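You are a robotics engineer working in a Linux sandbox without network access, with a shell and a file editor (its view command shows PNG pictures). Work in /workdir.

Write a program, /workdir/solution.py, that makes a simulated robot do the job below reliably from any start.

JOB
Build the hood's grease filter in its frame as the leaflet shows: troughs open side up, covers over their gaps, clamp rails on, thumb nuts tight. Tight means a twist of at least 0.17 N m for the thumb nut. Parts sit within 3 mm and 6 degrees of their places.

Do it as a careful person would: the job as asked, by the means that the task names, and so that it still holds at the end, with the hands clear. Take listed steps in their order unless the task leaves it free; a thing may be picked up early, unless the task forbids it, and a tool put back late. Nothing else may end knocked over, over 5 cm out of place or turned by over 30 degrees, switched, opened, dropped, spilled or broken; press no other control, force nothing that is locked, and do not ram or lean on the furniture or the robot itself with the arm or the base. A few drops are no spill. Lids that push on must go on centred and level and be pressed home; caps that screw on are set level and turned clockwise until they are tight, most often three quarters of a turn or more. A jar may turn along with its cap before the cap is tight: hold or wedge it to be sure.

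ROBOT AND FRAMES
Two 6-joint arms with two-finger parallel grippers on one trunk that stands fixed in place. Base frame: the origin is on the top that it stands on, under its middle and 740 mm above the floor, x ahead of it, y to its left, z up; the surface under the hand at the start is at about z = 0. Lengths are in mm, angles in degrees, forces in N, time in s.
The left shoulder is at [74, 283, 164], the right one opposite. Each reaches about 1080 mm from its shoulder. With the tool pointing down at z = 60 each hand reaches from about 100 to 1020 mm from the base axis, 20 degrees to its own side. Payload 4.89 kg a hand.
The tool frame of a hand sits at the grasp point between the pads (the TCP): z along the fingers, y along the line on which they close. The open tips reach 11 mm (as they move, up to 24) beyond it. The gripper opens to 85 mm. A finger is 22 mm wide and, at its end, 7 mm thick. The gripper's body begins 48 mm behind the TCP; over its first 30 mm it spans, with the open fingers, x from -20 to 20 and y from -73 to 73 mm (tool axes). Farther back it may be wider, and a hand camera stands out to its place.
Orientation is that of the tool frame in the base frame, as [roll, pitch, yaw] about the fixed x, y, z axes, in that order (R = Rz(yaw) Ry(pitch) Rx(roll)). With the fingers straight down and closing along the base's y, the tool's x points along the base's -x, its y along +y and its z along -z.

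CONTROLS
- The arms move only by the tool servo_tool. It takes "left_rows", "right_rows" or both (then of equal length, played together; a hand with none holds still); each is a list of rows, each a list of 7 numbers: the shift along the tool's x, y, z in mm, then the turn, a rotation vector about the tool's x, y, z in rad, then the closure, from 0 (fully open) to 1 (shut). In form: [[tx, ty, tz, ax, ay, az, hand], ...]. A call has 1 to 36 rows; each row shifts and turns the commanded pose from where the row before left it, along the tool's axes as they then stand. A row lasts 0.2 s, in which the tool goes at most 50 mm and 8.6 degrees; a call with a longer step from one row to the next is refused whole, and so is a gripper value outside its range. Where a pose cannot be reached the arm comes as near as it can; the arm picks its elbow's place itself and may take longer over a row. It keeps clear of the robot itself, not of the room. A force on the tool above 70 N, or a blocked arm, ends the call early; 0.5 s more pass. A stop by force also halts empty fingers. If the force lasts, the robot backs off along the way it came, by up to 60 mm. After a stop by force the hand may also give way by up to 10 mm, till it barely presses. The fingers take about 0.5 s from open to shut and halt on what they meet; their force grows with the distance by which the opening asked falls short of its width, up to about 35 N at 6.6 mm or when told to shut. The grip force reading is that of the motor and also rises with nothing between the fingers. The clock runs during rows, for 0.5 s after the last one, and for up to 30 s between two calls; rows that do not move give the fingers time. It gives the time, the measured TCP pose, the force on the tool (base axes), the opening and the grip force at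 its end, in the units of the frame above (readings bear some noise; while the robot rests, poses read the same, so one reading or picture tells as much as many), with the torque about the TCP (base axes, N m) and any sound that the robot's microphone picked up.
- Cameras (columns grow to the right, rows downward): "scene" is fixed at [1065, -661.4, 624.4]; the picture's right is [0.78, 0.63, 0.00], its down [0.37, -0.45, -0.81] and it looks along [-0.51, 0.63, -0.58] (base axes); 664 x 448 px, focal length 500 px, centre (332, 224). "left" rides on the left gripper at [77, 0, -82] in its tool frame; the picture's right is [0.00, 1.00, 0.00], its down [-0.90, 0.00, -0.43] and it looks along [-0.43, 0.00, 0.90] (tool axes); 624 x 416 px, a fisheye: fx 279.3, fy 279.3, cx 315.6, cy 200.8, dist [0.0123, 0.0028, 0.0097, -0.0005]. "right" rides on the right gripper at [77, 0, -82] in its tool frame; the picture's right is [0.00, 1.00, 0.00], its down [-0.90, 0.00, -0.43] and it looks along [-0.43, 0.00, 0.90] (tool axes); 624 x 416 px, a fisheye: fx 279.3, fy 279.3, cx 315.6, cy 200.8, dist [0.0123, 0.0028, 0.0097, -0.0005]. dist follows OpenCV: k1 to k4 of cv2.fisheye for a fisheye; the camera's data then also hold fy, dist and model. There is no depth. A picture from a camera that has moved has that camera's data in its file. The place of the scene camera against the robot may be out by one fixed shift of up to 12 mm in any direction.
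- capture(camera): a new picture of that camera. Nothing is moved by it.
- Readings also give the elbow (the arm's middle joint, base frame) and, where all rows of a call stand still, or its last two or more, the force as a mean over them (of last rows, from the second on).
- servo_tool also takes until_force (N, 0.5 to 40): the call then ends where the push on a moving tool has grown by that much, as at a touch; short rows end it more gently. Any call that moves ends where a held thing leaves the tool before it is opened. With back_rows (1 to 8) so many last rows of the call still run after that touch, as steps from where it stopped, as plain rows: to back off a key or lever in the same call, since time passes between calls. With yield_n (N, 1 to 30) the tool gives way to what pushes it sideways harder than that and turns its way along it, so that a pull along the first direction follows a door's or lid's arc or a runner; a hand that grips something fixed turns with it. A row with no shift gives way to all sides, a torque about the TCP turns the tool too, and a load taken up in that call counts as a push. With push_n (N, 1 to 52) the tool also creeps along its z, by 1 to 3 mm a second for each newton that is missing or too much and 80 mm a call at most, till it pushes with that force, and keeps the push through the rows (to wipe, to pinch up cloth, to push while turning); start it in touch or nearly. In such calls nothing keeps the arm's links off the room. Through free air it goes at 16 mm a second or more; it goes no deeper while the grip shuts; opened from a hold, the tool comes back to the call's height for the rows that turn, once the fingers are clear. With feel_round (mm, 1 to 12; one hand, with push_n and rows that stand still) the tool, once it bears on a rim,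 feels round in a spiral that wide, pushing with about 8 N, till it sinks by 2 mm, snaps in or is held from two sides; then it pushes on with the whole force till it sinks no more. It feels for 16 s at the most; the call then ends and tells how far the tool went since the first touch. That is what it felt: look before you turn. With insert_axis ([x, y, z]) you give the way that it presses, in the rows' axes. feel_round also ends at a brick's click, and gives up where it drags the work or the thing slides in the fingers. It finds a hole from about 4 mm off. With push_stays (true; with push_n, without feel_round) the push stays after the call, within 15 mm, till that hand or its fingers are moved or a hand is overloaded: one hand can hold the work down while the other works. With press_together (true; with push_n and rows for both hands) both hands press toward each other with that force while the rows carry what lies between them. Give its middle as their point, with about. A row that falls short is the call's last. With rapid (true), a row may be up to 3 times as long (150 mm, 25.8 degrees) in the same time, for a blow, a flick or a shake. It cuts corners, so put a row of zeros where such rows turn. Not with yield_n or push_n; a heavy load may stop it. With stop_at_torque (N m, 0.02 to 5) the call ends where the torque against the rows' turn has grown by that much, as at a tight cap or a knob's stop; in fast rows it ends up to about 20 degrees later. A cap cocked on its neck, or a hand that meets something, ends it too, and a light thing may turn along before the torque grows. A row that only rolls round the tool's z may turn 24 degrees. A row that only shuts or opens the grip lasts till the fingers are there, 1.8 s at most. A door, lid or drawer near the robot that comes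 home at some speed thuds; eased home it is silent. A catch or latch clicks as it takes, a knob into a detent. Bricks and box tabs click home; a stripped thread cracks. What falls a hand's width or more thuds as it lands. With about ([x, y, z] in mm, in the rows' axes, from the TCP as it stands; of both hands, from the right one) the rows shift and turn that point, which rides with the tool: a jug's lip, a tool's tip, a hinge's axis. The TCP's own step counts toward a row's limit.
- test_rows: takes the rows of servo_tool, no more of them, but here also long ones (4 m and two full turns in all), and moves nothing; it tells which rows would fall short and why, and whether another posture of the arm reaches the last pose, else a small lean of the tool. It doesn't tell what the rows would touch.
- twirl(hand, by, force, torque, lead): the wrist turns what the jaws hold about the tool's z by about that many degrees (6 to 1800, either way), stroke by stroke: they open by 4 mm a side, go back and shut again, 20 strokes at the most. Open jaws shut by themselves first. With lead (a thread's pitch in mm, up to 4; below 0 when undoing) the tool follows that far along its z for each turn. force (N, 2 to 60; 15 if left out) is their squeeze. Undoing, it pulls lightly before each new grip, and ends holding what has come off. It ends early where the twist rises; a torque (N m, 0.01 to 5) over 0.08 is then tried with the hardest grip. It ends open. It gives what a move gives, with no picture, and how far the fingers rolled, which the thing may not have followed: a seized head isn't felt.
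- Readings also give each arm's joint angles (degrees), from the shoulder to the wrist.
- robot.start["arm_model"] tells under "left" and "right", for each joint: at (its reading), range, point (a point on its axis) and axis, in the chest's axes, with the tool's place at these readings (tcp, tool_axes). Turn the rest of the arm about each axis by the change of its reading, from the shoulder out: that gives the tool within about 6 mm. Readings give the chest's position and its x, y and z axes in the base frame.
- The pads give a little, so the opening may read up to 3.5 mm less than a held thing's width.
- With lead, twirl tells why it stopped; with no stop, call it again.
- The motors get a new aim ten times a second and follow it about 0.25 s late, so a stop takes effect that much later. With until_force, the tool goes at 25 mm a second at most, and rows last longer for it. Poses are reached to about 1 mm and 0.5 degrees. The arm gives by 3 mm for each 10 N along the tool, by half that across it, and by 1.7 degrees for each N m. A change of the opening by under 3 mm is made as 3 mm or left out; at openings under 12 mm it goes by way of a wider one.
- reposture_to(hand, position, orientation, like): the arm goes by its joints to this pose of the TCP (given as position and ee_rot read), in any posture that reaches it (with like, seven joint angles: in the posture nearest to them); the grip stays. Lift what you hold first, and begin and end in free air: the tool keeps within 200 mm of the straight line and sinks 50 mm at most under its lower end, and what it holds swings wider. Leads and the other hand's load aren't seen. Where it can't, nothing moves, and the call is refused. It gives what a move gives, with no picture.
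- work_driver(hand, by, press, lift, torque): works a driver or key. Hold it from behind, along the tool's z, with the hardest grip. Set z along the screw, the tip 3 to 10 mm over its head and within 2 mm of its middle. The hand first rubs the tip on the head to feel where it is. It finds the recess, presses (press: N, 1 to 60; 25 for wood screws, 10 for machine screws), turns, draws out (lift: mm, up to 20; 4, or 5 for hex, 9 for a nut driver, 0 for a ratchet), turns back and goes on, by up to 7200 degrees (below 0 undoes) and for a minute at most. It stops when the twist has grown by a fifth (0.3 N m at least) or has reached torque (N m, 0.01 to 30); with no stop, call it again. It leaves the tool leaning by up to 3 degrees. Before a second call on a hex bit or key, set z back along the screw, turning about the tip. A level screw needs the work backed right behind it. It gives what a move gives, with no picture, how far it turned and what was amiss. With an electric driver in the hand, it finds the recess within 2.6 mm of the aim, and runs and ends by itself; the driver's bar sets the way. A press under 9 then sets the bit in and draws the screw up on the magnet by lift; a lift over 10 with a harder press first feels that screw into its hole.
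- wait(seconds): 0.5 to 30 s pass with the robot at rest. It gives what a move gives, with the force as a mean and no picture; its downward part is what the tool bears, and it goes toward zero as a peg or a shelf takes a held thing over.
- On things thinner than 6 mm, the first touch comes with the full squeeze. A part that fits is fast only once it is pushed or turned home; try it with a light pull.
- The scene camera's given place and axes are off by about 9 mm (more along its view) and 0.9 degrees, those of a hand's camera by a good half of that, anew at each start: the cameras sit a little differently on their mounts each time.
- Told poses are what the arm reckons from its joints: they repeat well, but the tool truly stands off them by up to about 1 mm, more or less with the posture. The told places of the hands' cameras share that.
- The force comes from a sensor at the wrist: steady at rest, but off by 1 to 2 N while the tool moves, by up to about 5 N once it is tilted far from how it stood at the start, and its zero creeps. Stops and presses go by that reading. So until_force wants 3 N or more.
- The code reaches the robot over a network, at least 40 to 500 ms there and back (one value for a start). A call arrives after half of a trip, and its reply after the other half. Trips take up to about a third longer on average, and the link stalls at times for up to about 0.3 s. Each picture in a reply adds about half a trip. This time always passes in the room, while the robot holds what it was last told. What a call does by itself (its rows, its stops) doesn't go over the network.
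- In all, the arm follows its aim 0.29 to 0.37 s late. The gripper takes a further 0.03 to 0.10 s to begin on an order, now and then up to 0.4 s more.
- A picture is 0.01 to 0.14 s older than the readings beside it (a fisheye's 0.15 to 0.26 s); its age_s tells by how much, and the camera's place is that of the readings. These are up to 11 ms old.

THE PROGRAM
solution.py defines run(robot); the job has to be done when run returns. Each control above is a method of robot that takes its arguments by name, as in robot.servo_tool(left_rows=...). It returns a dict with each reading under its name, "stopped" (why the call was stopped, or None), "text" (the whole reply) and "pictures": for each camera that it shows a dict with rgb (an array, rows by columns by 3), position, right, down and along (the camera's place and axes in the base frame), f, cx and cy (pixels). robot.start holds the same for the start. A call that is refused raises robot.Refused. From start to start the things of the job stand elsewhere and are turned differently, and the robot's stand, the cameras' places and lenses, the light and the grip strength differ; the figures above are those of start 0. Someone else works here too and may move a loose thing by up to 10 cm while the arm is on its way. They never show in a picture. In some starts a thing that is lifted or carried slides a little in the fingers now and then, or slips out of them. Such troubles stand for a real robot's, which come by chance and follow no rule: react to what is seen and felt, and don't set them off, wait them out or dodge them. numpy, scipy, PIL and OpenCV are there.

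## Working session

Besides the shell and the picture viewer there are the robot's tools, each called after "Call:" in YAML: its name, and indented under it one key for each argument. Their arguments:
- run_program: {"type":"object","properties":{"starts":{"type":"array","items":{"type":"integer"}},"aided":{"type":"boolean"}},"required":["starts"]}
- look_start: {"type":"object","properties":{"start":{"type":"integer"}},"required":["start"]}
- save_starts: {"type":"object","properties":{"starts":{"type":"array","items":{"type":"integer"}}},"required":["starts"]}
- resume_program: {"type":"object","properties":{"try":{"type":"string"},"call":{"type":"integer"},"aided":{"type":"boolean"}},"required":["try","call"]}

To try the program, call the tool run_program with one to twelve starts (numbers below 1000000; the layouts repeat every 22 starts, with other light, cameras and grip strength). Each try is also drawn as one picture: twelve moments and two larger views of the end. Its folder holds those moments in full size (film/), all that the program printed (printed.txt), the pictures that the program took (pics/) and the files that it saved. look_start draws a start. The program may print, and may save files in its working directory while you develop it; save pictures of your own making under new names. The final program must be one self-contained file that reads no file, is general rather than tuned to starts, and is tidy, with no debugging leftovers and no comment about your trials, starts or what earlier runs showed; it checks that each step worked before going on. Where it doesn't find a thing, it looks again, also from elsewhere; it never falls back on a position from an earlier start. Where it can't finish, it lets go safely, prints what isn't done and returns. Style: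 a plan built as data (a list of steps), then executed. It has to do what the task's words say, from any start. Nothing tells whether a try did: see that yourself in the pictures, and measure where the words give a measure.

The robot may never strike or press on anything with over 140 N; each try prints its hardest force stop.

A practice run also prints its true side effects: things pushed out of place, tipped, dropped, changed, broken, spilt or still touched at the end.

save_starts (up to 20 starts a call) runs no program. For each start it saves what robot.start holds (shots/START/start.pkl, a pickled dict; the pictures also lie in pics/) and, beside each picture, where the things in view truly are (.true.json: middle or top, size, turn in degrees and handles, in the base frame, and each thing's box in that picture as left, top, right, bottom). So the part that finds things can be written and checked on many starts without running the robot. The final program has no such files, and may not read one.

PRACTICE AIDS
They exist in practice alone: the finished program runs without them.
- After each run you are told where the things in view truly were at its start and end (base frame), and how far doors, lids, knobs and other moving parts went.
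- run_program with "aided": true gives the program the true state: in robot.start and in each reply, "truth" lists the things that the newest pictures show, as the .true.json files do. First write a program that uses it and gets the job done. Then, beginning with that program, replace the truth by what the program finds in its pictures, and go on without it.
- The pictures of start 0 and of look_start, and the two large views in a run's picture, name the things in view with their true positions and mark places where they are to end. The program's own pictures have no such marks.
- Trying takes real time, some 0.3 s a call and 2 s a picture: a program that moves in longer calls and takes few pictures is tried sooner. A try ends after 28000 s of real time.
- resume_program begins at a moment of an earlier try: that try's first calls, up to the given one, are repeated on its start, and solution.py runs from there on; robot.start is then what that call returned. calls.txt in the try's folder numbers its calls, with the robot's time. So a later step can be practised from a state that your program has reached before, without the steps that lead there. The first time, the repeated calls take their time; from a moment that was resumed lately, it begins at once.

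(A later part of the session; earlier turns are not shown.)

Call:
run_program:
  starts: [4409,4405,4408,4421]

```text
start 4409: the program ran to its end; ended at 1218 s after 726 calls; force stops 0; side effects: none; picture: runs/029_start4409/film.png
truly, at the start (base frame, mm): filter frame middle [485.0, 11.0, 24.0], turned 90.0 degrees; baffle trough middle [574.0, -319.0, 17.0], turned 87.0 degrees; baffle trough middle [508.0, -316.0, 17.0], turned 87.0 degrees; baffle trough middle [442.0, -313.0, 17.0], turned 87.0 degrees; baffle trough middle [376.0, -310.0, 17.0], turned 87.0 degrees; baffle cover middle [505.0, 315.0, 17.0], turned 90.0 degrees; baffle cover middle [439.0, 315.0, 17.0], turned 90.0 degrees; baffle cover middle [371.0, 282.0, 17.0], turned -83.0 degrees; clamp rail middle [684.0, 298.0, 23.0], turned 88.0 degrees; clamp rail middle [571.0, 315.0, 26.0], turned 90.0 degrees; thumb nut middle [489.0, -451.0, 10.0], turned 177.0 degrees; thumb nut middle [673.0, -13.0, 8.0], turned -138.0 degrees; thumb nut middle [682.0, 83.0, 8.0], turned 87.0 degrees; thumb nut middle [655.0, -107.0, 8.0], turned 93.0 degrees; trough board middle [508.0, -316.0, 4.0], turned 87.0 degrees; cover board middle [505.0, 315.0, 4.0], turned 90.0 degrees
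truly, at the end (base frame, mm): filter frame middle [484.0, 8.0, 24.0], turned 90.0 degrees; baffle trough middle [393.0, 9.0, 12.0], turned 90.0 degrees; baffle trough middle [453.0, 8.0, 12.0], turned 90.0 degrees; baffle trough middle [574.0, 9.0, 12.0], turned 90.0 degrees; baffle trough middle [514.0, 8.0, 12.0], turned 90.0 degrees; baffle cover middle [483.0, 8.0, 23.0], turned -90.0 degrees; baffle cover middle [543.0, 8.0, 23.0], turned 90.0 degrees; baffle cover middle [424.0, 9.0, 23.0], turned 90.0 degrees; clamp rail middle [483.0, -113.0, 50.0], turned 0.0 degrees; clamp rail middle [484.0, 130.0, 50.0], turned 0.0 degrees; thumb nut middle [578.0, 129.0, 43.0], turned -11.0 degrees; thumb nut middle [389.0, -113.0, 43.0], turned -49.0 degrees; thumb nut middle [388.0, 129.0, 43.0], turned 86.0 degrees; thumb nut middle [579.0, -113.0, 43.0], turned -147.0 degrees
thumb nut 1: the thumb nut does not go into its seat

start 4405: the program ran to its end; ended at 494 s after 262 calls; force stops 0; side effects: none; picture: runs/029_start4405/film.png
truly, at the start (base frame, mm): filter frame middle [487.0, 105.0, 24.0], turned 91.0 degrees; baffle trough middle [571.0, -195.0, 17.0], turned 90.0 degrees; baffle trough middle [505.0, -195.0, 17.0], turned 90.0 degrees; baffle trough middle [439.0, -195.0, 17.0], turned 90.0 degrees; baffle trough middle [373.0, -195.0, 17.0], turned 90.0 degrees; baffle cover middle [505.0, 415.0, 17.0], turned 90.0 degrees; baffle cover middle [439.0, 415.0, 17.0], turned 90.0 degrees; baffle cover middle [366.0, 386.0, 17.0], turned 93.0 degrees; clamp rail middle [637.0, 415.0, 26.0], turned 90.0 degrees; clamp rail middle [571.0, 415.0, 26.0], turned 90.0 degrees; thumb nut middle [683.0, -290.0, 12.0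], turned -91.0 degrees; thumb nut middle [685.0, -151.0, 8.0], turned 48.0 degrees; thumb nut middle [656.0, 72.0, 8.0], turned 158.0 degrees; thumb nut middle [419.0, -334.0, 8.0], turned 49.0 degrees; leaflet middle [183.0, 67.0, 133.0], turned 96.0 degrees; trough board middle [505.0, -195.0, 4.0], turned 90.0 degrees
truly, at the end (base frame, mm): filter frame middle [487.0, 105.0, 24.0], turned 91.0 degrees; baffle trough middle [398.0, 104.0, 12.0], turned 91.0 degrees; baffle trough middle [458.0, 106.0, 12.0], turned 91.0 degrees; baffle trough middle [577.0, 107.0, 12.0], turned 91.0 degrees; baffle trough middle [517.0, 106.0, 12.0], turned 91.0 degrees; baffle cover middle [427.0, 103.0, 23.0], turned 91.0 degrees; baffle cover middle [546.0, 106.0, 23.0], turned 91.0 degrees; baffle cover middle [487.0, 105.0, 23.0], turned 91.0 degrees; clamp rail middle [637.0, 415.0, 26.0], turned 90.0 degrees; clamp rail middle [571.0, 415.0, 26.0], turned 90.0 degrees; thumb nut middle [683.0, -290.0, 12.0], turned -91.0 degrees; thumb nut middle [685.0, -151.0, 8.0], turned 48.0 degrees; thumb nut middle [656.0, 72.0, 8.0], turned 158.0 degrees; thumb nut middle [419.0, -334.0, 8.0], turned 49.0 degrees
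trough 2: the trough does not go into its seat
cover 1: the cover is not where it was

start 4408: the program ran to its end; ended at 706 s after 415 calls; force stops 0; side effects: none; picture: runs/029_start4408/film.png
truly, at the start (base frame, mm): filter frame middle [466.0, 96.0, 24.0], turned 89.0 degrees; baffle trough middle [571.0, -195.0, 17.0], turned 90.0 degrees; baffle trough middle [505.0, -195.0, 17.0], turned 90.0 degrees; baffle trough middle [439.0, -195.0, 17.0], turned 90.0 degrees; baffle trough middle [373.0, -195.0, 17.0], turned 90.0 degrees; baffle cover middle [504.0, 426.0, 17.0], turned 99.0 degrees; baffle cover middle [439.0, 416.0, 17.0], turned 99.0 degrees; baffle cover middle [374.0, 405.0, 17.0], turned 99.0 degrees; clamp rail middle [634.0, 448.0, 26.0], turned 99.0 degrees; clamp rail middle [569.0, 437.0, 26.0], turned 99.0 degrees; thumb nut middle [645.0, 22.0, 8.0], turned 149.0 degrees; thumb nut middle [470.0, -328.0, 11.0], turned -79.0 degrees; thumb nut middle [693.0, -255.0, 8.0], turned 10.0 degrees; thumb nut middle [682.0, 183.0, 8.0], turned -177.0 degrees; leaflet middle [177.0, 117.0, 133.0], turned 89.0 degrees; trough board middle [505.0, -195.0, 4.0], turned 90.0 degrees
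truly, at the end (base frame, mm): filter frame middle [465.0, 96.0, 24.0], turned 89.0 degrees; baffle trough middle [434.0, 96.0, 12.0], turned 89.0 degrees; baffle trough middle [495.0, 95.0, 12.0], turned 89.0 degrees; baffle trough middle [375.0, 97.0, 12.0], turned 89.0 degrees; baffle trough middle [554.0, 95.0, 12.0], turned 89.0 degrees; baffle cover middle [524.0, 95.0, 23.0], turned 89.0 degrees; baffle cover middle [404.0, 96.0, 23.0], turned -91.0 degrees; baffle cover middle [464.0, 95.0, 23.0], turned 89.0 degrees; clamp rail middle [634.0, 448.0, 26.0], turned 99.0 degrees; clamp rail middle [569.0, 437.0, 26.0], turned 99.0 degrees; thumb nut middle [645.0, 22.0, 8.0], turned 149.0 degrees; thumb nut middle [470.0, -328.0, 11.0], turned -80.0 degrees; thumb nut middle [693.0, -255.0, 8.0], turned 10.0 degrees; thumb nut middle [682.0, 183.0, 8.0], turned -177.0 degrees
trough 1: the trough has left the right hand
trough 2: the trough does not go into its seat
trough 3: the trough is not where it was
cover 1: something lies on the seat of the cover
cover 1: the cover has left the left hand
cover 3: the cover has left the left hand

start 4421: the program ran to its end; ended at 611 s after 307 calls; force stops 0; side effects: none; picture: runs/029_start4421/film.png
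truly, at the start (base frame, mm): filter frame middle [454.0, -32.0, 24.0], turned 86.0 degrees; baffle trough middle [574.0, -354.0, 17.0], turned 86.0 degrees; baffle trough middle [509.0, -349.0, 17.0], turned 86.0 degrees; baffle trough middle [443.0, -345.0, 17.0], turned 86.0 degrees; baffle trough middle [369.0, -351.0, 17.0], turned -106.0 degrees; baffle cover middle [507.0, 278.0, 17.0], turned 86.0 degrees; baffle cover middle [441.0, 283.0, 17.0], turned 86.0 degrees; baffle cover middle [375.0, 287.0, 17.0], turned 86.0 degrees; clamp rail middle [638.0, 270.0, 26.0], turned 86.0 degrees; clamp rail middle [572.0, 274.0, 26.0], turned 86.0 degrees; thumb nut middle [628.0, -400.0, 16.0], turned 37.0 degrees; thumb nut middle [634.0, -185.0, 8.0], turned -7.0 degrees; thumb nut middle [668.0, -271.0, 16.0], turned -180.0 degrees; thumb nut middle [655.0, -78.0, 8.0], turned 154.0 degrees; cover board middle [507.0, 278.0, 4.0], turned 86.0 degrees; trough board middle [509.0, -349.0, 4.0], turned 86.0 degrees
truly, at the end (base frame, mm): filter frame middle [454.0, -32.0, 24.0], turned 86.0 degrees; baffle trough middle [485.0, -35.0, 12.0], turned 86.0 degrees; baffle trough middle [365.0, -26.0, 12.0], turned 86.0 degrees; baffle trough middle [545.0, -38.0, 12.0], turned 86.0 degrees; baffle trough middle [425.0, -30.0, 12.0], turned -94.0 degrees; baffle cover middle [395.0, -28.0, 23.0], turned -94.0 degrees; baffle cover middle [455.0, -32.0, 23.0], turned -94.0 degrees; baffle cover middle [515.0, -36.0, 23.0], turned -94.0 degrees; clamp rail middle [638.0, 270.0, 26.0], turned 86.0 degrees; clamp rail middle [572.0, 274.0, 26.0], turned 86.0 degrees; thumb nut middle [628.0, -400.0, 16.0], turned 37.0 degrees; thumb nut middle [634.0, -185.0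, 8.0], turned -7.0 degrees; thumb nut middle [668.0, -271.0, 16.0], turned -180.0 degrees; thumb nut middle [655.0, -78.0, 8.0], turned 154.0 degrees
trough 2: the trough does not go into its seat
trough 3: the trough does not go into its seat
trough 4: no trough lies where one was seen
```

```bash
cd /workdir; for r in 4405 4408 4421; do echo == $r; grep -v " scan\| frame \| pre \| grip \| real\| held " runs/029_start$r/log.txt | cut -c1-210 | awk '/cover 1/&&/DONE/{c=1} !c || /leaflet|pushed|TROUBLE|END/' ; done
```

```text
== 4405
c7 p3 t14 survey (486.5 106.0 0.0 y91.2 r0.0 p0.0) (0.0 0.8 -0.2 y-0.5 r-0.3 p0.3) [1.0700000524520874, 1.0399999618530273, 1.0]
c7 p3 t14 DONE survey by the left hand
c9 p4 t19 leaflet (285.5 77.4 0.0 y95.3 r0.0 p0.0)
c9 p4 t19 DONE look at the leaflet
c16 p7 t37 survey (486.1 105.1 0.0 y90.9 r0.0 p0.0) (1.3 3.8 -11.9 y-0.4 r-0.2 p-0.5) [1.0499999523162842, 1.0499999523162842, 1.0]
c16 p7 t37 DONE survey by the right hand
c22 p10 t52 bar fit[1.00 1.00 1.00] (438.3 -195.0 8.5 y89.9 r-0.0 p-0.0) (-299.3 52.5 8.5 y-1.0 r-0.0 p-0.0)
c36 p13 t75   stop: stopped in row 11 (right hand): the force on the tool changed by as much as was asked; the commanded pose now lies on the row's line, as far along as the tool got
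c36 p13 t75 set -0.06 [-0.6, 1.4, 0.7] [-0.12, -0.06, 0.08]
c41 p14 t86 bar fit[0.94 1.00 0.95] (576.2 106.1 4.7 y-88.6 r0.0 p0.0) (0.1 -90.3 4.4 y-179.5 r0.0 p0.0)
c41 p14 t86 forced doubt fit[0.96 1.00 0.96]
c41 p14 t86 down fit[0.96 0.70 0.96] (0.1 -0.2 1.0 y0.5 r-0.2 p-0.0)
c43 p14 t92   stop: stopped in row 6 (right hand): the force on the tool changed by as much as was asked; the commanded pose now lies on the row's line, as far along as the tool got
c46 p14 t98   stop: stopped in row 6 (right hand): the force on the tool changed by as much as was asked; the commanded pose now lies on the row's line, as far along as the tool got
c47 p14 t100 feel [np.float64(29.6), np.float64(29.4)] 0.08
c47 p14 t100 DONE trough 1
c52 p16 t109 bar fit[1.00 1.00 1.00] (372.2 -196.0 8.8 y89.9 r-0.0 p0.0) (-298.6 118.6 8.4 y-1.0 r-0.0 p-0.0)
c60 p17 t121 INJECT [(2.4, 0)]
c66 p19 t131   stop: stopped in row 9 (right hand): the force on the tool changed by as much as was asked; the commanded pose now lies on the row's line, as far along as the tool got
c66 p19 t131 set 13.81 [0.8, 0.4, 1.2] [-0.11, 0.09, 0.0]
c67 p19 t133 TROUBLE the trough does not go into its seat
c70 p19 t140   stop: stopped in row 6 (right hand): the force on the tool changed by as much as was asked; the commanded pose now lies on the row's line, as far along as the tool got
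c80 p22 t160 bar fit[0.97 1.00 0.98] (372.9 -195.9 8.8 y90.0 r-0.0 p0.0) (-298.8 117.9 8.8 y-0.9 r-0.0 p0.0)
c95 p25 t184   stop: stopped in row 11 (right hand): the force on the tool changed by as much as was asked; the commanded pose now lies on the row's line, as far along as the tool got
c95 p25 t184 set 0.48 [0.5, 0.3, 0.6] [-0.01, 0.05, 0.03]
c100 p26 t190 bar fit[0.96 1.00 0.96] (516.0 104.9 4.7 y90.9 r-0.0 p-0.0) (0.2 -29.9 4.2 y-0.1 r-0.0 p0.0)
c100 p26 t190 down fit[0.96 1.00 0.97] (0.1 0.1 1.5 y-0.1 r-0.2 p-0.0)
c100 p26 t190 DONE trough 2
c105 p28 t201 bar fit[0.99 1.00 0.99] (504.2 -196.1 8.7 y90.0 r-0.0 p0.0) (-300.6 -13.4 8.3 y-0.9 r-0.0 p0.0)
c113 p29 t213 INJECT [(-2.4, 0)]
c121 p31 t226   stop: stopped in row 9 (right hand): the force on the tool changed by as much as was asked; the commanded pose now lies on the row's line, as far along as the tool got
c121 p31 t226 set 11.70 [1.5, 1.0, 0.8] [0.16, 0.19, 0.04]
c126 p32 t232 bar fit[0.97 1.00 0.97] (456.0 98.3 15.2 y91.2 r-0.6 p6.0) (-5.2 30.0 14.9 y0.3 r-0.6 p6.0)
c126 p32 t232 down fit[0.65 0.56 0.64] (0.2 -0.7 1.1 y0.8 r-0.0 p-0.0)
c128 p33 t237 bar fit[0.87 1.00 0.87] (456.0 101.1 18.2 y91.1 r-1.3 p8.2) (-2.8 30.1 18.1 y0.2 r-1.3 p8.2)
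c128 p33 t237 down fit[0.52 0.54 0.53] (-0.5 -0.4 3.4 y0.8 r-0.0 p-0.0)
c141 p36 t269   stop: stopped in row 11 (right hand): the force on the tool changed by as much as was asked; the commanded pose now lies on the row's line, as far along as the tool got
c141 p36 t269 set 0.77 [-0.6, 0.4, 0.8] [0.1, -0.03, 0.05]
c146 p37 t275 bar fit[0.90 0.94 0.90] (456.8 104.8 4.5 y-88.9 r0.0 p-0.0) (-0.1 29.1 4.1 y-179.9 r0.0 p0.0)
c146 p37 t275 down fit[0.93 0.94 0.93] (-0.1 -0.9 0.7 y0.1 r-0.3 p0.0)
c146 p37 t275 DONE trough 3
c151 p39 t286 bar fit[0.98 1.00 0.98] (570.1 -196.0 8.5 y90.0 r-0.0 p0.0) (-302.8 -79.0 8.0 y-1.0 r-0.0 p-0.0)
c165 p42 t308   stop: stopped in row 11 (right hand): the force on the tool changed by as much as was asked; the commanded pose now lies on the row's line, as far along as the tool got
c165 p42 t308 set -0.05 [-0.6, 0.5, 0.4] [-0.04, -0.02, -0.01]
c170 p43 t315 bar fit[0.89 1.00 0.89] (396.8 103.0 4.9 y91.0 r-0.0 p-0.0) (0.2 89.0 4.5 y0.0 r-0.0 p-0.0)
c170 p43 t315 forced doubt fit[0.92 1.00 0.92]
c170 p43 t315 down fit[0.92 0.70 0.92] (0.1 -1.0 1.0 y0.1 r-0.2 p-0.0)
c172 p43 t320   stop: stopped in row 6 (right hand): the force on the tool changed by as much as was asked; the commanded pose now lies on the row's line, as far along as the tool got
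c175 p43 t326   stop: stopped in row 6 (right hand): the force on the tool changed by as much as was asked; the commanded pose now lies on the row's line, as far along as the tool got
c176 p43 t328 feel [np.float64(29.6), np.float64(29.3)] 0.12
c176 p43 t328 DONE trough 4
c183 p46 t345 bar fit[0.84 1.00 0.88] (437.7 415.8 8.0 y90.2 r-0.0 p-0.0) (312.4 43.2 7.7 y-0.7 r-0.0 p-0.0)
c185 p47 t348 TROUBLE the cover is not where it was
c192 p50 t366 bar fit[0.82 1.00 0.87] (425.2 388.1 8.2 y90.0 r0.0 p-0.0) (283.1 54.3 8.2 y-1.2 r0.0 p-0.0)
c205 p53 t389   stop: stopped in row 8 (left hand): the force on the tool changed by as much as was asked; the commanded pose now lies on the row's line, as far along as the tool got
c205 p53 t389 set -0.83 [0.6, 0.2, 1.6] [0.03, 0.03, 0.06]
c210 p54 t394 bar fit[0.93 0.94 0.93] (546.2 107.3 15.1 y-88.8 r-0.0 p-0.0) (0.3 -60.4 14.5 y-180.0 r0.0 p0.0)
c210 p54 t394 down fit[0.94 0.94 0.94] (0.3 0.7 0.2 y-0.0 r0.0 p-0.1)
c259 p67 t483 leaflet (308.7 74.9 0.0 y87.8 r0.0 p0.0)
c259 p67 t483 DONE second look at the leaflet
c261 p68 t486 leaflet (308.6 74.6 0.0 y87.8 r0.0 p0.0)
c261 p68 t486 DONE leaflet back in its place
== 4408
c7 p3 t14 survey (465.6 95.6 0.0 y89.1 r0.0 p0.0) (7.5 4.9 -1.6 y0.3 r-0.0 p-0.2) [1.0499999523162842, 1.0199999809265137, 1.0]
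c7 p3 t14 DONE survey by the left hand
c9 p4 t18 leaflet (273.0 115.7 0.0 y89.0 r0.0 p0.0)
c9 p4 t18 DONE look at the leaflet
c16 p7 t35 survey (465.9 96.4 0.0 y89.1 r0.0 p0.0) (-4.6 2.7 0.0 y0.1 r-0.2 p0.1) [1.0299999713897705, 1.0099999904632568, 1.0]
c16 p7 t35 DONE survey by the right hand
c22 p10 t49 bar fit[0.94 1.00 0.95] (439.8 -194.5 8.4 y90.0 r-0.0 p-0.0) (-291.2 21.6 8.4 y0.9 r-0.0 p-0.0)
c31 p11 t62 TROUBLE the trough has left the right hand
c38 p14 t75 bar fit[0.85 1.00 0.86] (373.6 -195.8 8.7 y90.1 r-0.0 p-0.0) (-293.2 87.7 8.7 y0.9 r-0.0 p-0.0)
c52 p17 t97   stop: stopped in row 11 (right hand): the force on the tool changed by as much as was asked; the commanded pose now lies on the row's line, as far along as the tool got
c52 p17 t97 set 1.42 [-1.0, -0.8, 2.2] [-0.15, -0.08, -0.08]
c57 p18 t103 bar fit[0.87 0.91 0.87] (556.2 94.1 4.8 y88.9 r-0.0 p-0.0) (0.2 -90.1 5.0 y-0.2 r0.0 p0.0)
c57 p18 t103 forced doubt fit[0.90 0.94 0.90]
c57 p18 t103 down fit[0.90 0.70 0.90] (0.1 -0.1 2.1 y-0.2 r-0.2 p-0.0)
c59 p18 t108   stop: stopped in row 6 (right hand): the force on the tool changed by as much as was asked; the commanded pose now lies on the row's line, as far along as the tool got
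c62 p18 t113   stop: stopped in row 6 (right hand): the force on the tool changed by as much as was asked; the commanded pose now lies on the row's line, as far along as the tool got
c63 p18 t115 feel [np.float64(30.2), np.float64(30.2)] 0.00
c63 p18 t115 DONE trough 1
c68 p20 t124 bar fit[0.90 1.00 0.91] (571.6 -195.5 9.0 y90.1 r-0.0 p0.0) (-289.2 -109.9 9.2 y1.0 r0.0 p0.0)
c77 p21 t136 INJECT [(2.4, 0)]
c85 p23 t147   stop: stopped in row 8 (right hand): the force on the tool changed by as much as was asked; the commanded pose now lies on the row's line, as far along as the tool got
c85 p23 t147 set 14.79 [-0.7, -0.9, 1.1] [0.24, -0.08, 0.04]
c86 p23 t148 TROUBLE the trough does not go into its seat
c89 p23 t155   stop: stopped in row 7 (right hand): the force on the tool changed by as much as was asked; the commanded pose now lies on the row's line, as far along as the tool got
c99 p26 t174 bar fit[0.86 1.00 0.87] (505.6 -195.7 9.0 y90.1 r-0.0 p0.0) (-291.1 -44.4 9.0 y0.9 r-0.0 p0.0)
c115 p29 t197   stop: stopped in row 11 (right hand): the force on the tool changed by as much as was asked; the commanded pose now lies on the row's line, as far along as the tool got
c115 p29 t197 set 2.51 [-0.8, -0.4, 1.9] [0.05, -0.03, 0.02]
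c120 p30 t203 bar fit[0.87 1.00 0.88] (496.3 94.8 5.2 y89.3 r-0.0 p-0.0) (-0.0 -30.1 4.9 y0.1 r0.0 p0.0)
c120 p30 t203 down fit[0.92 0.82 0.91] (-0.0 -0.1 1.3 y0.1 r-0.2 p-0.0)
c120 p30 t203 DONE trough 2
c131 p35 t220 bar fit[0.80 0.47 0.78] (573.1 -221.3 9.4 y90.2 r-0.0 p-0.0) (-314.9 -111.6 9.1 y1.0 r0.0 p0.0)
c139 p36 t231 INJECT [(-2.4, 0)]
c146 p38 t241   stop: stopped in row 10 (right hand): the force on the tool changed by as much as was asked; the commanded pose now lies on the row's line, as far along as the tool got
c146 p38 t241 set 8.65 [-0.3, -0.3, 1.4] [0.26, -0.02, 0.03]
c151 p39 t247 bar fit[0.90 1.00 0.91] (436.5 129.2 17.9 y-90.9 r1.0 p8.8) (32.0 29.9 17.4 y179.9 r1.0 p8.8)
c153 p40 t251 bar fit[0.80 0.55 0.79] (436.4 112.5 17.7 y-90.9 r1.8 p10.2) (15.6 30.1 17.4 y179.9 r1.8 p10.2)
c153 p40 t251 down fit[0.41 0.48 0.41] (0.3 1.0 1.9 y0.6 r0.0 p-0.1)
c155 p41 t266 TROUBLE the trough is not where it was
c163 p44 t285 bar fit[0.83 1.00 0.83] (436.0 114.9 16.6 y89.1 r-1.2 p-7.8) (17.9 30.0 16.5 y-0.1 r-1.2 p-7.8)
c163 p44 t285 down fit[0.56 0.50 0.55] (-0.1 0.9 0.7 y0.6 r0.0 p0.0)
c165 p45 t290 bar fit[0.66 0.85 0.67] (436.0 115.1 16.9 y89.1 r-1.4 p-7.1) (18.5 30.4 16.5 y-0.1 r-1.4 p-7.1)
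c165 p45 t290 down fit[0.47 0.48 0.47] (-0.0 0.0 1.0 y-0.6 r-0.1 p-0.0)
c178 p48 t320   stop: stopped in row 11 (right hand): the force on the tool changed by as much as was asked; the commanded pose now lies on the row's line, as far along as the tool got
c178 p48 t320 set 1.42 [-0.7, -0.7, 1.6] [-0.01, -0.06, -0.02]
c183 p49 t326 bar fit[0.88 1.00 0.89] (436.1 96.1 5.0 y89.0 r-0.0 p-0.0) (0.1 30.2 4.6 y-0.2 r-0.0 p-0.0)
c183 p49 t326 down fit[0.92 1.00 0.92] (0.1 0.2 1.1 y-0.2 r-0.2 p-0.0)
c183 p49 t326 DONE trough 3
c198 p56 t351 bar fit[0.87 1.00 0.88] (440.2 -196.2 8.4 y90.1 r-0.0 p0.0) (-292.1 22.0 8.0 y0.9 r-0.0 p-0.0)
c214 p59 t375   stop: stopped in row 11 (right hand): the force on the tool changed by as much as was asked; the commanded pose now lies on the row's line, as far along as the tool got
c214 p59 t375 set 0.99 [-0.9, 0.1, 2.1] [-0.18, -0.11, -0.04]
c219 p60 t382 bar fit[0.86 1.00 0.88] (376.5 96.7 5.0 y88.8 r-0.0 p0.0) (0.1 89.7 4.4 y-0.4 r-0.0 p-0.0)
c219 p60 t382 forced doubt fit[0.89 1.00 0.89]
c219 p60 t382 down fit[0.89 0.70 0.89] (0.1 -0.4 1.0 y-0.4 r-0.3 p-0.0)
c221 p60 t387   stop: stopped in row 6 (right hand): the force on the tool changed by as much as was asked; the commanded pose now lies on the row's line, as far along as the tool got
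c224 p60 t392   stop: stopped in row 6 (right hand): the force on the tool changed by as much as was asked; the commanded pose now lies on the row's line, as far along as the tool got
c225 p60 t394 feel [np.float64(30.3), np.float64(30.3)] 0.00
c225 p60 t394 DONE trough 4
c232 p63 t408 bar fit[0.88 1.00 0.91] (372.8 405.1 10.8 y99.3 r0.0 p-0.0) (308.4 97.8 10.2 y10.2 r-0.0 p-0.0)
c243 p66 t425   stop: stopped in row 5 (left hand): the force on the tool changed by as much as was asked; the commanded pose now lies on the row's line, as far along as the tool got
c243 p66 t425 set 13.60 [0.6, 0.9, 1.0] [-0.23, 0.06, 0.0]
c249 p68 t432   stop: stopped in row 5 (left hand): the force on the tool changed by as much as was asked; the commanded pose now lies on the row's line, as far along as the tool got
c249 p68 t432 set 13.78 [0.2, 1.3, 0.4] [-0.15, 0.11, -0.02]
c256 p70 t440   stop: stopped in row 4 (left hand): the force on the tool changed by as much as was asked; the commanded pose now lies on the row's line, as far along as the tool got
c256 p70 t440 set 17.21 [0.5, 0.7, 0.6] [-0.2, 0.05, 0.02]
c263 p72 t449   stop: stopped in row 7 (left hand): the force on the tool changed by as much as was asked; the commanded pose now lies on the row's line, as far along as the tool got
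c263 p72 t449 set 8.16 [-0.4, -0.2, 1.2] [-0.25, 0.01, -0.06]
c272 p74 t459   stop: stopped in row 4 (left hand): the force on the tool changed by as much as was asked; the commanded pose now lies on the row's line, as far along as the tool got
c272 p74 t459 set 19.57 [-0.6, 0.1, -1.5] [-0.04, 0.01, 0.06]
c281 p76 t470   stop: stopped in row 3 (left hand): the force on the tool changed by as much as was asked; the commanded pose now lies on the row's line, as far along as the tool got
c281 p76 t470 set 20.11 [0.3, 0.2, 0.5] [-0.08, 0.01, -0.09]
c290 p78 t480   stop: stopped in row 2 (left hand): the force on the tool changed by as much as was asked; the commanded pose now lies on the row's line, as far along as the tool got
c290 p78 t480 set 23.10 [0.2, -0.2, 0.5] [-0.06, 0.07, -0.1]
c291 p78 t481 TROUBLE something lies on the seat of the cover
c294 p78 t490   stop: stopped in row 7 (left hand): the force on the tool changed by as much as was asked; the commanded pose now lies on the row's line, as far along as the tool got
c304 p81 t510 bar fit[0.87 1.00 0.90] (438.1 415.5 7.6 y99.4 r0.0 p-0.0) (320.2 29.3 7.6 y10.0 r0.0 p-0.0)
c310 p82 t520 TROUBLE the cover has left the left hand
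c317 p85 t536 bar fit[0.85 1.00 0.89] (503.5 426.5 8.1 y99.3 r0.0 p-0.0) (332.0 -35.7 8.1 y10.0 r0.0 p-0.0)
c333 p88 t561   stop: stopped in row 8 (left hand): the force on the tool changed by as much as was asked; the commanded pose now lies on the row's line, as far along as the tool got
c333 p88 t561 set -0.15 [0.0, 0.1, 0.6] [0.09, 0.05, 0.05]
c338 p89 t566 bar fit[0.96 1.00 0.97] (524.3 93.9 15.5 y-90.7 r0.0 p-0.0) (-1.1 -60.4 15.3 y179.9 r0.0 p0.0)
c338 p89 t566 down fit[0.96 0.97 0.97] (0.0 -0.5 0.4 y-0.1 r-0.0 p0.0)
c376 p98 t625 TROUBLE the cover has left the left hand
c407 p106 t682 leaflet (301.1 113.0 0.0 y84.5 r0.0 p0.0)
c407 p106 t682 DONE second look at the leaflet
c409 p107 t685 leaflet (301.1 113.4 0.0 y84.6 r0.0 p0.0)
c411 p107 t693 pushed right (295.3 113.9 92.6 y-5.4 r180.0 p20.0) (252.4 118.0 92.6 y-5.4 r180.0 p20.0) 1.23 [1.1, 0.3, 1.9]
c414 p108 t699 leaflet (274.5 109.4 0.0 y84.1 r0.0 p0.0)
c414 p108 t699 DONE leaflet back in its place
== 4421
c7 p3 t13 survey (454.4 -33.0 0.0 y86.5 r0.0 p0.0) (2.1 3.7 -0.7 y0.6 r0.2 p-0.1) [1.0299999713897705, 1.0299999713897705, 1.0]
c7 p3 t13 DONE survey by the left hand
c9 p4 t17 leaflet (272.2 -63.9 0.0 y87.7 r0.0 p0.0)
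c9 p4 t17 DONE look at the leaflet
c16 p7 t36 survey (453.7 -31.4 0.0 y86.5 r0.0 p0.0) (1.5 0.6 -4.9 y-0.2 r0.2 p0.3) [1.0700000524520874, 1.0399999618530273, 1.0]
c16 p7 t36 DONE survey by the right hand
c22 p10 t52 bar fit[0.91 1.00 0.92] (443.1 -344.4 9.0 y86.3 r-0.0 p0.0) (-313.2 -8.4 9.0 y-0.3 r-0.0 p0.0)
c36 p13 t76   stop: stopped in row 11 (right hand): the force on the tool changed by as much as was asked; the commanded pose now lies on the row's line, as far along as the tool got
c36 p13 t76 set 1.02 [-1.2, 0.5, 2.7] [-0.35, -0.06, -0.1]
c41 p14 t87 bar fit[0.86 1.00 0.87] (544.1 -36.2 5.0 y86.5 r-0.0 p0.0) (0.1 -90.7 4.5 y-0.1 r-0.0 p0.0)
c41 p14 t87 forced doubt fit[0.86 1.00 0.87]
c41 p14 t87 down fit[0.86 0.70 0.87] (0.0 -0.7 1.0 y-0.1 r-0.2 p-0.0)
c43 p14 t93   stop: stopped in row 6 (right hand): the force on the tool changed by as much as was asked; the commanded pose now lies on the row's line, as far along as the tool got
c46 p14 t99   stop: stopped in row 6 (right hand): the force on the tool changed by as much as was asked; the commanded pose now lies on the row's line, as far along as the tool got
c47 p14 t100 feel [np.float64(30.0), np.float64(30.0)] 0.00
c47 p14 t100 DONE trough 1
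c52 p16 t110 bar fit[0.94 1.00 0.94] (508.9 -348.8 8.6 y86.3 r-0.0 p0.0) (-314.0 -74.0 8.1 y-0.3 r-0.0 p0.0)
c60 p17 t123 INJECT [(2.4, 0)]
c68 p19 t136   stop: stopped in row 6 (right hand): the force on the tool changed by as much as was asked; the commanded pose now lies on the row's line, as far along as the tool got
c68 p19 t136 set 23.75 [-0.1, -0.5, -1.2] [0.08, -0.03, -0.01]
c69 p19 t137 TROUBLE the trough does not go into its seat
c72 p19 t147   stop: stopped in row 8 (right hand): the force on the tool changed by as much as was asked; the commanded pose now lies on the row's line, as far along as the tool got
c82 p22 t170 bar fit[0.94 1.00 0.95] (574.6 -353.0 9.0 y86.3 r-0.0 p0.0) (-314.1 -139.8 9.0 y-0.3 r-0.0 p0.0)
c96 p25 t195   stop: stopped in row 11 (right hand): the force on the tool changed by as much as was asked; the commanded pose now lies on the row's line, as far along as the tool got
c96 p25 t195 set 0.79 [-0.4, -0.4, 1.3] [-0.15, -0.02, -0.05]
c101 p26 t206 bar fit[0.88 1.00 0.88] (484.0 -32.0 4.1 y86.4 r-0.0 p0.0) (0.7 -30.6 3.4 y-0.1 r-0.0 p0.0)
c101 p26 t206 down fit[0.88 1.00 0.88] (-0.1 -0.6 1.0 y-0.1 r-0.2 p0.0)
c101 p26 t206 DONE trough 2
c106 p28 t216 bar fit[0.96 0.88 0.96] (369.4 -350.6 8.7 y73.9 r-0.0 p0.0) (-324.1 64.8 8.0 y-12.6 r-0.0 p0.0)
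c114 p29 t229 INJECT [(-2.4, 0)]
c122 p31 t241   stop: stopped in row 5 (right hand): the force on the tool changed by as much as was asked; the commanded pose now lies on the row's line, as far along as the tool got
c122 p31 t241 set 25.35 [0.4, 0.1, -1.1] [0.0, 0.06, -0.02]
c123 p31 t243 TROUBLE the trough does not go into its seat
c126 p31 t251   stop: stopped in row 7 (right hand): the force on the tool changed by as much as was asked; the commanded pose now lies on the row's line, as far along as the tool got
c136 p34 t272 bar fit[0.98 1.00 0.98] (369.4 -351.1 8.8 y73.8 r-0.0 p0.0) (-324.5 65.0 8.8 y-12.7 r-0.0 p0.0)
c149 p37 t294   stop: stopped in row 11 (right hand): the force on the tool changed by as much as was asked; the commanded pose now lies on the row's line, as far along as the tool got
c149 p37 t294 set 0.57 [0.9, 0.3, 0.9] [-0.04, 0.07, -0.02]
c154 p38 t301 bar fit[0.97 1.00 0.97] (424.3 -29.7 5.2 y86.4 r-0.0 p0.0) (0.2 29.7 4.5 y-0.1 r0.0 p0.0)
c154 p38 t301 down fit[0.98 0.94 0.98] (0.1 -0.3 1.0 y-0.1 r-0.2 p-0.0)
c154 p38 t301 DONE trough 3
c169 p45 t331 bar fit[0.41 0.47 0.42] (253.1 -109.8 33.6 y102.3 r-0.0 p-0.0) (-90.1 195.7 33.0 y15.8 r0.0 p0.0)
c171 p46 t335 bar fit[0.36 0.44 0.37] (261.5 -147.6 35.6 y102.9 r-13.4 p-16.9) (-127.4 185.0 34.9 y16.3 r-13.4 p-16.9)
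c171 p46 t335 TROUBLE no trough lies where one was seen
c185 p53 t379 bar fit[0.95 1.00 0.95] (509.7 -348.6 9.1 y86.5 r-0.0 p0.0) (-313.6 -74.5 9.1 y-0.0 r-0.0 p0.0)
c199 p56 t404   stop: stopped in row 11 (right hand): the force on the tool changed by as much as was asked; the commanded pose now lies on the row's line, as far along as the tool got
c199 p56 t404 set 0.29 [0.4, 0.0, 0.0] [-0.04, 0.04, 0.0]
c204 p57 t411 bar fit[0.97 1.00 0.97] (364.5 -26.3 4.9 y86.4 r-0.0 p0.0) (0.2 89.5 4.4 y-0.2 r0.0 p0.0)
c204 p57 t411 forced doubt fit[0.96 1.00 0.97]
c204 p57 t411 down fit[0.96 0.70 0.97] (0.1 -0.5 0.9 y-0.2 r-0.1 p0.0)
c206 p57 t416   stop: stopped in row 6 (right hand): the force on the tool changed by as much as was asked; the commanded pose now lies on the row's line, as far along as the tool got
c209 p57 t422   stop: stopped in row 6 (right hand): the force on the tool changed by as much as was asked; the commanded pose now lies on the row's line, as far along as the tool got
c210 p57 t424 feel [np.float64(30.1), np.float64(30.0)] 0.04
c210 p57 t424 DONE trough 4
c217 p60 t438 bar fit[0.88 1.00 0.91] (374.1 287.1 6.2 y86.4 r-0.1 p-2.8) (313.6 98.5 5.7 y-0.2 r-0.1 p-2.8)
c219 p61 t443 bar fit[0.84 0.75 0.82] (374.3 286.9 8.8 y86.2 r-0.0 p-0.0) (313.4 98.3 8.3 y-0.4 r0.0 p0.0)
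c235 p64 t478   stop: stopped in row 7 (left hand): the force on the tool changed by as much as was asked; the commanded pose now lies on the row's line, as far along as the tool got
c235 p64 t478 set 7.19 [-0.1, 0.2, 2.0] [-0.09, 0.04, 0.01]
c242 p66 t488   stop: stopped in row 8 (left hand): the force on the tool changed by as much as was asked; the commanded pose now lies on the row's line, as far along as the tool got
c242 p66 t488 set -1.44 [-0.4, -0.7, 0.4] [0.17, -0.07, -0.01]
c247 p67 t494 bar fit[0.93 1.00 0.94] (515.3 -36.0 16.9 y86.3 r0.0 p0.0) (1.2 -60.4 16.3 y-0.3 r-0.0 p0.0)
c247 p67 t494 down fit[0.94 0.97 0.95] (-0.2 0.5 1.5 y-0.2 r-0.0 p-0.1)
c299 p80 t586 leaflet (299.5 -73.2 0.0 y96.6 r0.0 p0.0)
c299 p80 t586 DONE second look at the leaflet
c301 p81 t589 leaflet (299.4 -73.1 0.0 y96.7 r0.0 p0.0)
c303 p81 t598 pushed right (303.0 -153.3 92.6 y6.7 r180.0 p20.0) (250.2 -159.5 92.6 y6.7 r180.0 p20.0) 1.72 [1.6, 0.8, 3.0]
c306 p82 t603 leaflet (267.7 -81.2 0.0 y92.9 r0.0 p0.0)
c306 p82 t603 DONE leaflet back in its place
```

```bash
cd /workdir; python3 t68.py 029; grep -n "DONE clamp rail 2" -A 75 runs/029_start4409/log.txt | cut -c1-200; grep "survey\|down" runs/029_start4409/log.txt | cut -c1-200
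```

```text
4405 (288.2 78.8 0.0 yaw 94.4 tilt 0.0) 34:8/-2 59:8/-2 86:8/-2 112:8/-2 140:8/-2 169:8/-2 213:8/-2 281:8/-2 350:29/-7 411:30/-7 494:31/-8 [30.  8.]
4408 (276.4 121.9 0.0 yaw 88.8 tilt 0.0) 31:1/-0 60:1/-0 100:1/-0 128:1/-0 164:1/-0 205:1/-0 266:1/-0 340:1/-0 470:29/-4 583:31/-5 706:6/-4 [ 6. -0.]
4409 (282.6 -11.3 0.0 yaw 91.0 tilt 0.0) 50:0/-0 98:0/0 141:0/0 197:0/0 277:0/0 427:0/0 586:0/0 726:0/0 855:0/-0 1053:1/-0 1218:1/0 [ 1. -0.]
4421 (275.4 -60.4 0.0 yaw 87.8 tilt 0.0) 32:5/1 63:21/4 93:21/4 120:23/5 153:24/5 195:28/6 241:28/6 303:28/6 397:43/10 494:43/10 611:25/6 [  3. -25.]
147:c278 p68 t458 DONE clamp rail 2
148-  real 1680
149-c281 p69 t468 leaflet (281.9 -8.1 0.0 y89.9 r0.0 p0.0)
150-c281 p69 t468 DONE second look at the leaflet
151-  real 1708
152-c283 p70 t476 scan thumb(682.0 81.4 4.5 y0.0 r0.0 p0.0)1.00 thumb(655.0 -107.6 4.5 y0.0 r0.0 p0.0)1.00 thumb(673.0 -13.1 4.5 y0.0 r0.0 p0.0)0.96
153-c287 p72 t482 nut [682.15, 83.06, 10.77] 0.49 fit[0.58 0.63 0.62] (681.1 82.7 1.3 y90.2 r-0.7 p-0.7)
154-c291 p74 t496 pre fit[0.67 0.80 0.76] (0.4 -2.1 0.0 y0.0 r0.0 p0.0)
155-c294 p74 t501 grip 0.37 24.40
156-c297 p74 t509   stop: stopped in row 9 (right hand): the force on the tool changed by as much as was asked; the commanded pose now lies on the row's line, as far along as the tool got
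157-c305 p76 t520 nut [476.67, -316.54, 27.5] 0.27 fit[0.71 0.52 0.57] (477.9 -311.8 11.7 y-89.9 r-3.3 p18.0)
158-c308 p77 t526 pre fit[0.48 0.28 0.34] (0.6 0.7 -0.0 y-0.0 r0.0 p-0.0)
159-c313 p77 t533 grip 0.31 25.60
160-c316 p78 t539 held fit[0.27 0.47 0.44] (-0.0 -1.6 -5.0 y0.0 r0.0 p-16.3)
161-c316 p78 t539 frame fit[0.60 0.56 0.58] (-2.4 0.0 0.3 y0.1 r0.0 p-0.0)
162-c318 p79 t541 held fit[0.60 0.53 0.54] (0.9 -0.1 0.8 y-0.0 r0.0 p-0.8)
163-c318 p79 t541 frame fit[0.55 0.52 0.53] (-0.1 0.0 0.3 y-0.2 r0.0 p-0.0)
164-c318 p79 t541 stud fit[0.58 0.61 0.60] (0.4 0.5 0.0 y0.0 r-0.0 p-0.0)
165-c323 p79 t547   stop: stopped in row 4 (right hand): the force on the tool changed by as much as was asked; the commanded pose now lies on the row's line, as far along as the tool got
166-c323 p79 t547 set 3.90 [2.1, -0.2, -1.2] [0.02, 0.3, -0.01]
167-c326 p80 t550 held fit[0.90 0.92 0.92] (0.3 0.2 1.4 y0.0 r0.0 p2.7)
168-c326 p80 t550 frame fit[0.55 0.52 0.53] (-0.5 -0.7 0.2 y-0.0 r0.0 p-0.0)
169-c326 p80 t550 stud fit[0.58 0.67 0.65] (0.3 0.5 -0.0 y0.0 r-0.0 p-0.0)
170-c330 p80 t555   stop: stopped in row 4 (right hand): the force on the tool changed by as much as was asked; the commanded pose now lies on the row's line, as far along as the tool got
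171-c330 p80 t555 set 3.28 [1.3, -0.5, -1.3] [0.05, 0.18, -0.02]
172-c333 p81 t558 held fit[0.89 0.91 0.91] (-0.5 -0.3 0.7 y0.0 r0.0 p5.8)
173-c333 p81 t558 frame fit[0.54 0.54 0.54] (-0.4 -0.6 0.2 y0.0 r0.0 p-0.0)
174-c333 p81 t558 stud fit[0.58 0.64 0.62] (0.3 0.6 -0.0 y-0.0 r-0.0 p-0.0)
175-c338 p81 t564   stop: stopped in row 4 (right hand): the force on the tool changed by as much as was asked; the commanded pose now lies on the row's line, as far along as the tool got
176-c338 p81 t564 set 4.46 [1.3, 0.2, -0.3] [-0.06, 0.16, 0.02]
177-c341 p82 t566 held fit[0.80 0.89 0.88] (0.4 -0.1 0.2 y-0.0 r0.0 p0.6)
178-c341 p82 t566 frame fit[0.53 0.53 0.53] (-0.4 -0.6 0.0 y-0.0 r-0.0 p-0.0)
179-c341 p82 t566 stud fit[0.83 0.75 0.77] (0.1 0.1 -0.0 y0.0 r-0.0 p0.0)
180-c346 p82 t573   stop: stopped in row 4 (right hand): the force on the tool changed by as much as was asked; the commanded pose now lies on the row's line, as far along as the tool got
181-c346 p82 t573 set 2.65 [0.5, -0.6, -1.1] [-0.03, 0.06, -0.01]
182-c349 p83 t576 held fit[0.80 0.87 0.86] (0.0 0.1 0.5 y-0.0 r0.0 p0.0)
183-c349 p83 t576 frame fit[0.53 0.52 0.52] (0.1 -0.1 0.1 y0.0 r0.0 p-0.0)
184-c349 p83 t576 stud fit[0.58 0.69 0.67] (0.4 0.6 -0.0 y0.0 r0.0 p-0.0)
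185-c354 p83 t582   stop: stopped in row 5 (right hand): the force on the tool changed by as much as was asked; the commanded pose now lies on the row's line, as far along as the tool got
186-c354 p83 t582 set 3.39 [1.0, 0.3, -1.2] [-0.04, 0.14, -0.01]
187-c357 p84 t584 held fit[0.89 0.90 0.90] (-0.5 0.2 0.5 y0.0 r-0.0 p3.6)
188-c357 p84 t584 frame fit[0.56 0.53 0.54] (-0.5 -0.6 0.0 y-0.0 r0.0 p-0.0)
189-c357 p84 t584 stud fit[0.50 0.69 0.65] (0.2 0.3 -0.0 y0.0 r-0.0 p-0.0)
190-c362 p84 t591   stop: stopped in row 4 (right hand): the force on the tool changed by as much as was asked; the commanded pose now lies on the row's line, as far along as the tool got
191-c362 p84 t591 set 2.70 [1.0, 0.9, -1.7] [0.0, 0.16, 0.01]
192-c365 p85 t593 held fit[0.88 0.86 0.86] (-0.4 -0.2 0.0 y-0.0 r0.0 p1.1)
193-c365 p85 t593 frame fit[0.51 0.53 0.52] (-0.3 -0.2 -0.0 y0.0 r0.0 p-0.0)
194-c365 p85 t593 stud fit[0.75 0.58 0.62] (0.2 0.7 0.0 y-0.0 r0.0 p0.0)
195-c370 p85 t600   stop: stopped in row 4 (right hand): the force on the tool changed by as much as was asked; the commanded pose now lies on the row's line, as far along as the tool got
196-c370 p85 t600 set 2.58 [0.4, 0.3, -1.6] [-0.08, 0.1, -0.01]
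197-c371 p85 t601 TROUBLE the thumb nut does not go into its seat
198-c374 p85 t609   stop: stopped in row 8 (right hand): the force on the tool changed by as much as was asked; the commanded pose now lies on the row's line, as far along as the tool got
199-c380 p86 t618 scan thumb(480.2 -310.6 4.5 y0.0 r0.0 p0.0)1.00 thumb(487.7 -451.6 4.5 y0.0 r0.0 p0.0)1.00 thumb(649.7 -111.1 4.5 y0.0 r0.0 p0.0)1.00 thumb(664.7 -19.6 4.5 y0.0 r0.0 p0.0)0.97
200-c382 p87 t621 scan thumb(478.7 -311.8 4.5 y0.0 r0.0 p0.0)1.00 thumb(654.2 -106.3 4.5 y0.0 r0.0 p0.0)0.90 thumb(670.7 -13.3 4.5 y0.0 r0.0 p0.0)0.89
201-c386 p89 t628 nut [671.87, -12.63, 14.89] 0.58 fit[0.58 0.71 0.67] (674.2 -13.3 1.0 y91.3 r-7.4 p2.0)
202-c388 p90 t633 pre fit[0.44 0.56 0.52] (-0.3 -0.6 0.0 y-0.0 r-0.0 p-0.0)
203-c393 p90 t640 grip 0.80 23.20
204-c396 p91 t646 held fit[1.00 0.98 0.98] (-0.1 -1.5 0.1 y-0.0 r-0.0 p-2.0)
205-c396 p91 t646 frame fit[0.58 0.46 0.50] (-0.8 -0.1 0.4 y-0.0 r0.0 p-0.0)
206-c398 p92 t648 held fit[1.00 0.86 0.88] (0.0 -0.1 -0.3 y-0.0 r-0.0 p0.2)
207-c398 p92 t648 frame fit[0.53 0.52 0.53] (-0.2 -0.5 0.7 y-0.1 r0.0 p-0.0)
208-c398 p92 t648 stud fit[0.75 0.56 0.60] (0.3 -0.1 0.0 y-0.0 r-0.0 p-0.0)
209-c401 p92 t652   stop: stopped in row 4 (right hand): the force on the tool changed by as much as was asked; the commanded pose now lies on the row's line, as far along as the tool got
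210-c401 p92 t652 set -1.47 [0.2, 0.5, -0.4] [-0.07, 0.02, 0.0]
211-c407 p92 t661 stroke 299.30 False [3.4, -1.2, -1.1] [-0.06, 0.08, 0.04] 23.20
212-c412 p92 t671 stroke 600.00 False [4.4, 5.5, 0.8] [0.11, -0.08, 0.01] 23.20
213-c419 p92 t684 stroke 900.30 False [2.3, -1.7, -1.0] [-0.2, -0.13, 0.01] 24.80
214-c424 p92 t694 stroke 1201.00 False [4.8, 5.7, -0.2] [-0.07, 0.04, 0.0] 23.20
215-c429 p92 t705 stroke 1501.70 False [7.5, 2.8, -0.4] [0.05, 0.05, 0.02] 23.20
216-c435 p92 t716 stroke 1802.20 False [6.0, 2.0, -0.6] [0.21, -0.06, 0.03] 23.20
217-c442 p92 t732 stroke 2102.70 False [6.5, 0.5, -0.3] [-0.06, 0.01, 0.03] 23.20
218-c447 p92 t740 stroke 2136.60 True [0.6, 0.2, -0.4] [-0.01, 0.05, -0.05] 24.40
219-c452 p92 t746 step 2140.00 0.10
220-c453 p92 t747 step 2143.80 0.08
221-c454 p92 t748 step 2147.30 0.00
222-c455 p92 t749 step 2150.70 -0.02
c7 p3 t13 survey (484.1 11.4 0.0 y90.1 r0.0 p0.0) (-0.6 2.9 -1.8 y-0.1 r0.2 p-0.1) [1.0, 1.0, 1.0199999809265137]
c7 p3 t13 DONE survey by the left hand
c16 p7 t35 survey (484.2 11.4 0.0 y90.2 r0.0 p0.0) (8.3 -1.5 8.7 y0.0 r0.3 p0.4) [1.0, 1.149999976158142, 1.3200000524520874]
c16 p7 t35 DONE survey by the right hand
c41 p14 t80 down fit[0.94 0.70 0.94] (0.0 -0.5 1.1 y0.3 r-0.1 p-0.0)
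c73 p20 t131 down fit[0.92 0.94 0.92] (0.1 -0.2 1.2 y-0.2 r-0.0 p-0.0)
c96 p26 t166 down fit[0.96 1.00 0.96] (0.0 0.2 1.1 y0.1 r-0.0 p-0.0)
c122 p32 t206 down fit[0.93 0.70 0.94] (0.1 0.3 1.9 y0.3 r-0.0 p-0.0)
c156 p39 t259 down fit[0.90 1.00 0.92] (-0.0 0.0 0.7 y0.3 r-0.0 p-0.1)
c181 p45 t296 down fit[0.98 0.92 0.97] (-0.5 0.4 -0.3 y-0.3 r-0.0 p0.0)
c206 p51 t335 down fit[1.00 1.00 1.00] (-0.1 -0.7 0.6 y0.0 r-0.1 p0.1)
c232 p58 t388 down fit[0.68 0.47 0.61] (-0.7 0.5 0.1 y0.2 r0.0 p0.0)
c253 p62 t420 down fit[0.76 0.55 0.69] (0.4 -0.2 0.1 y0.0 r0.3 p-0.0)
c278 p68 t458 down fit[0.66 0.59 0.64] (-0.3 0.3 -0.5 y0.1 r0.1 p0.0)
```

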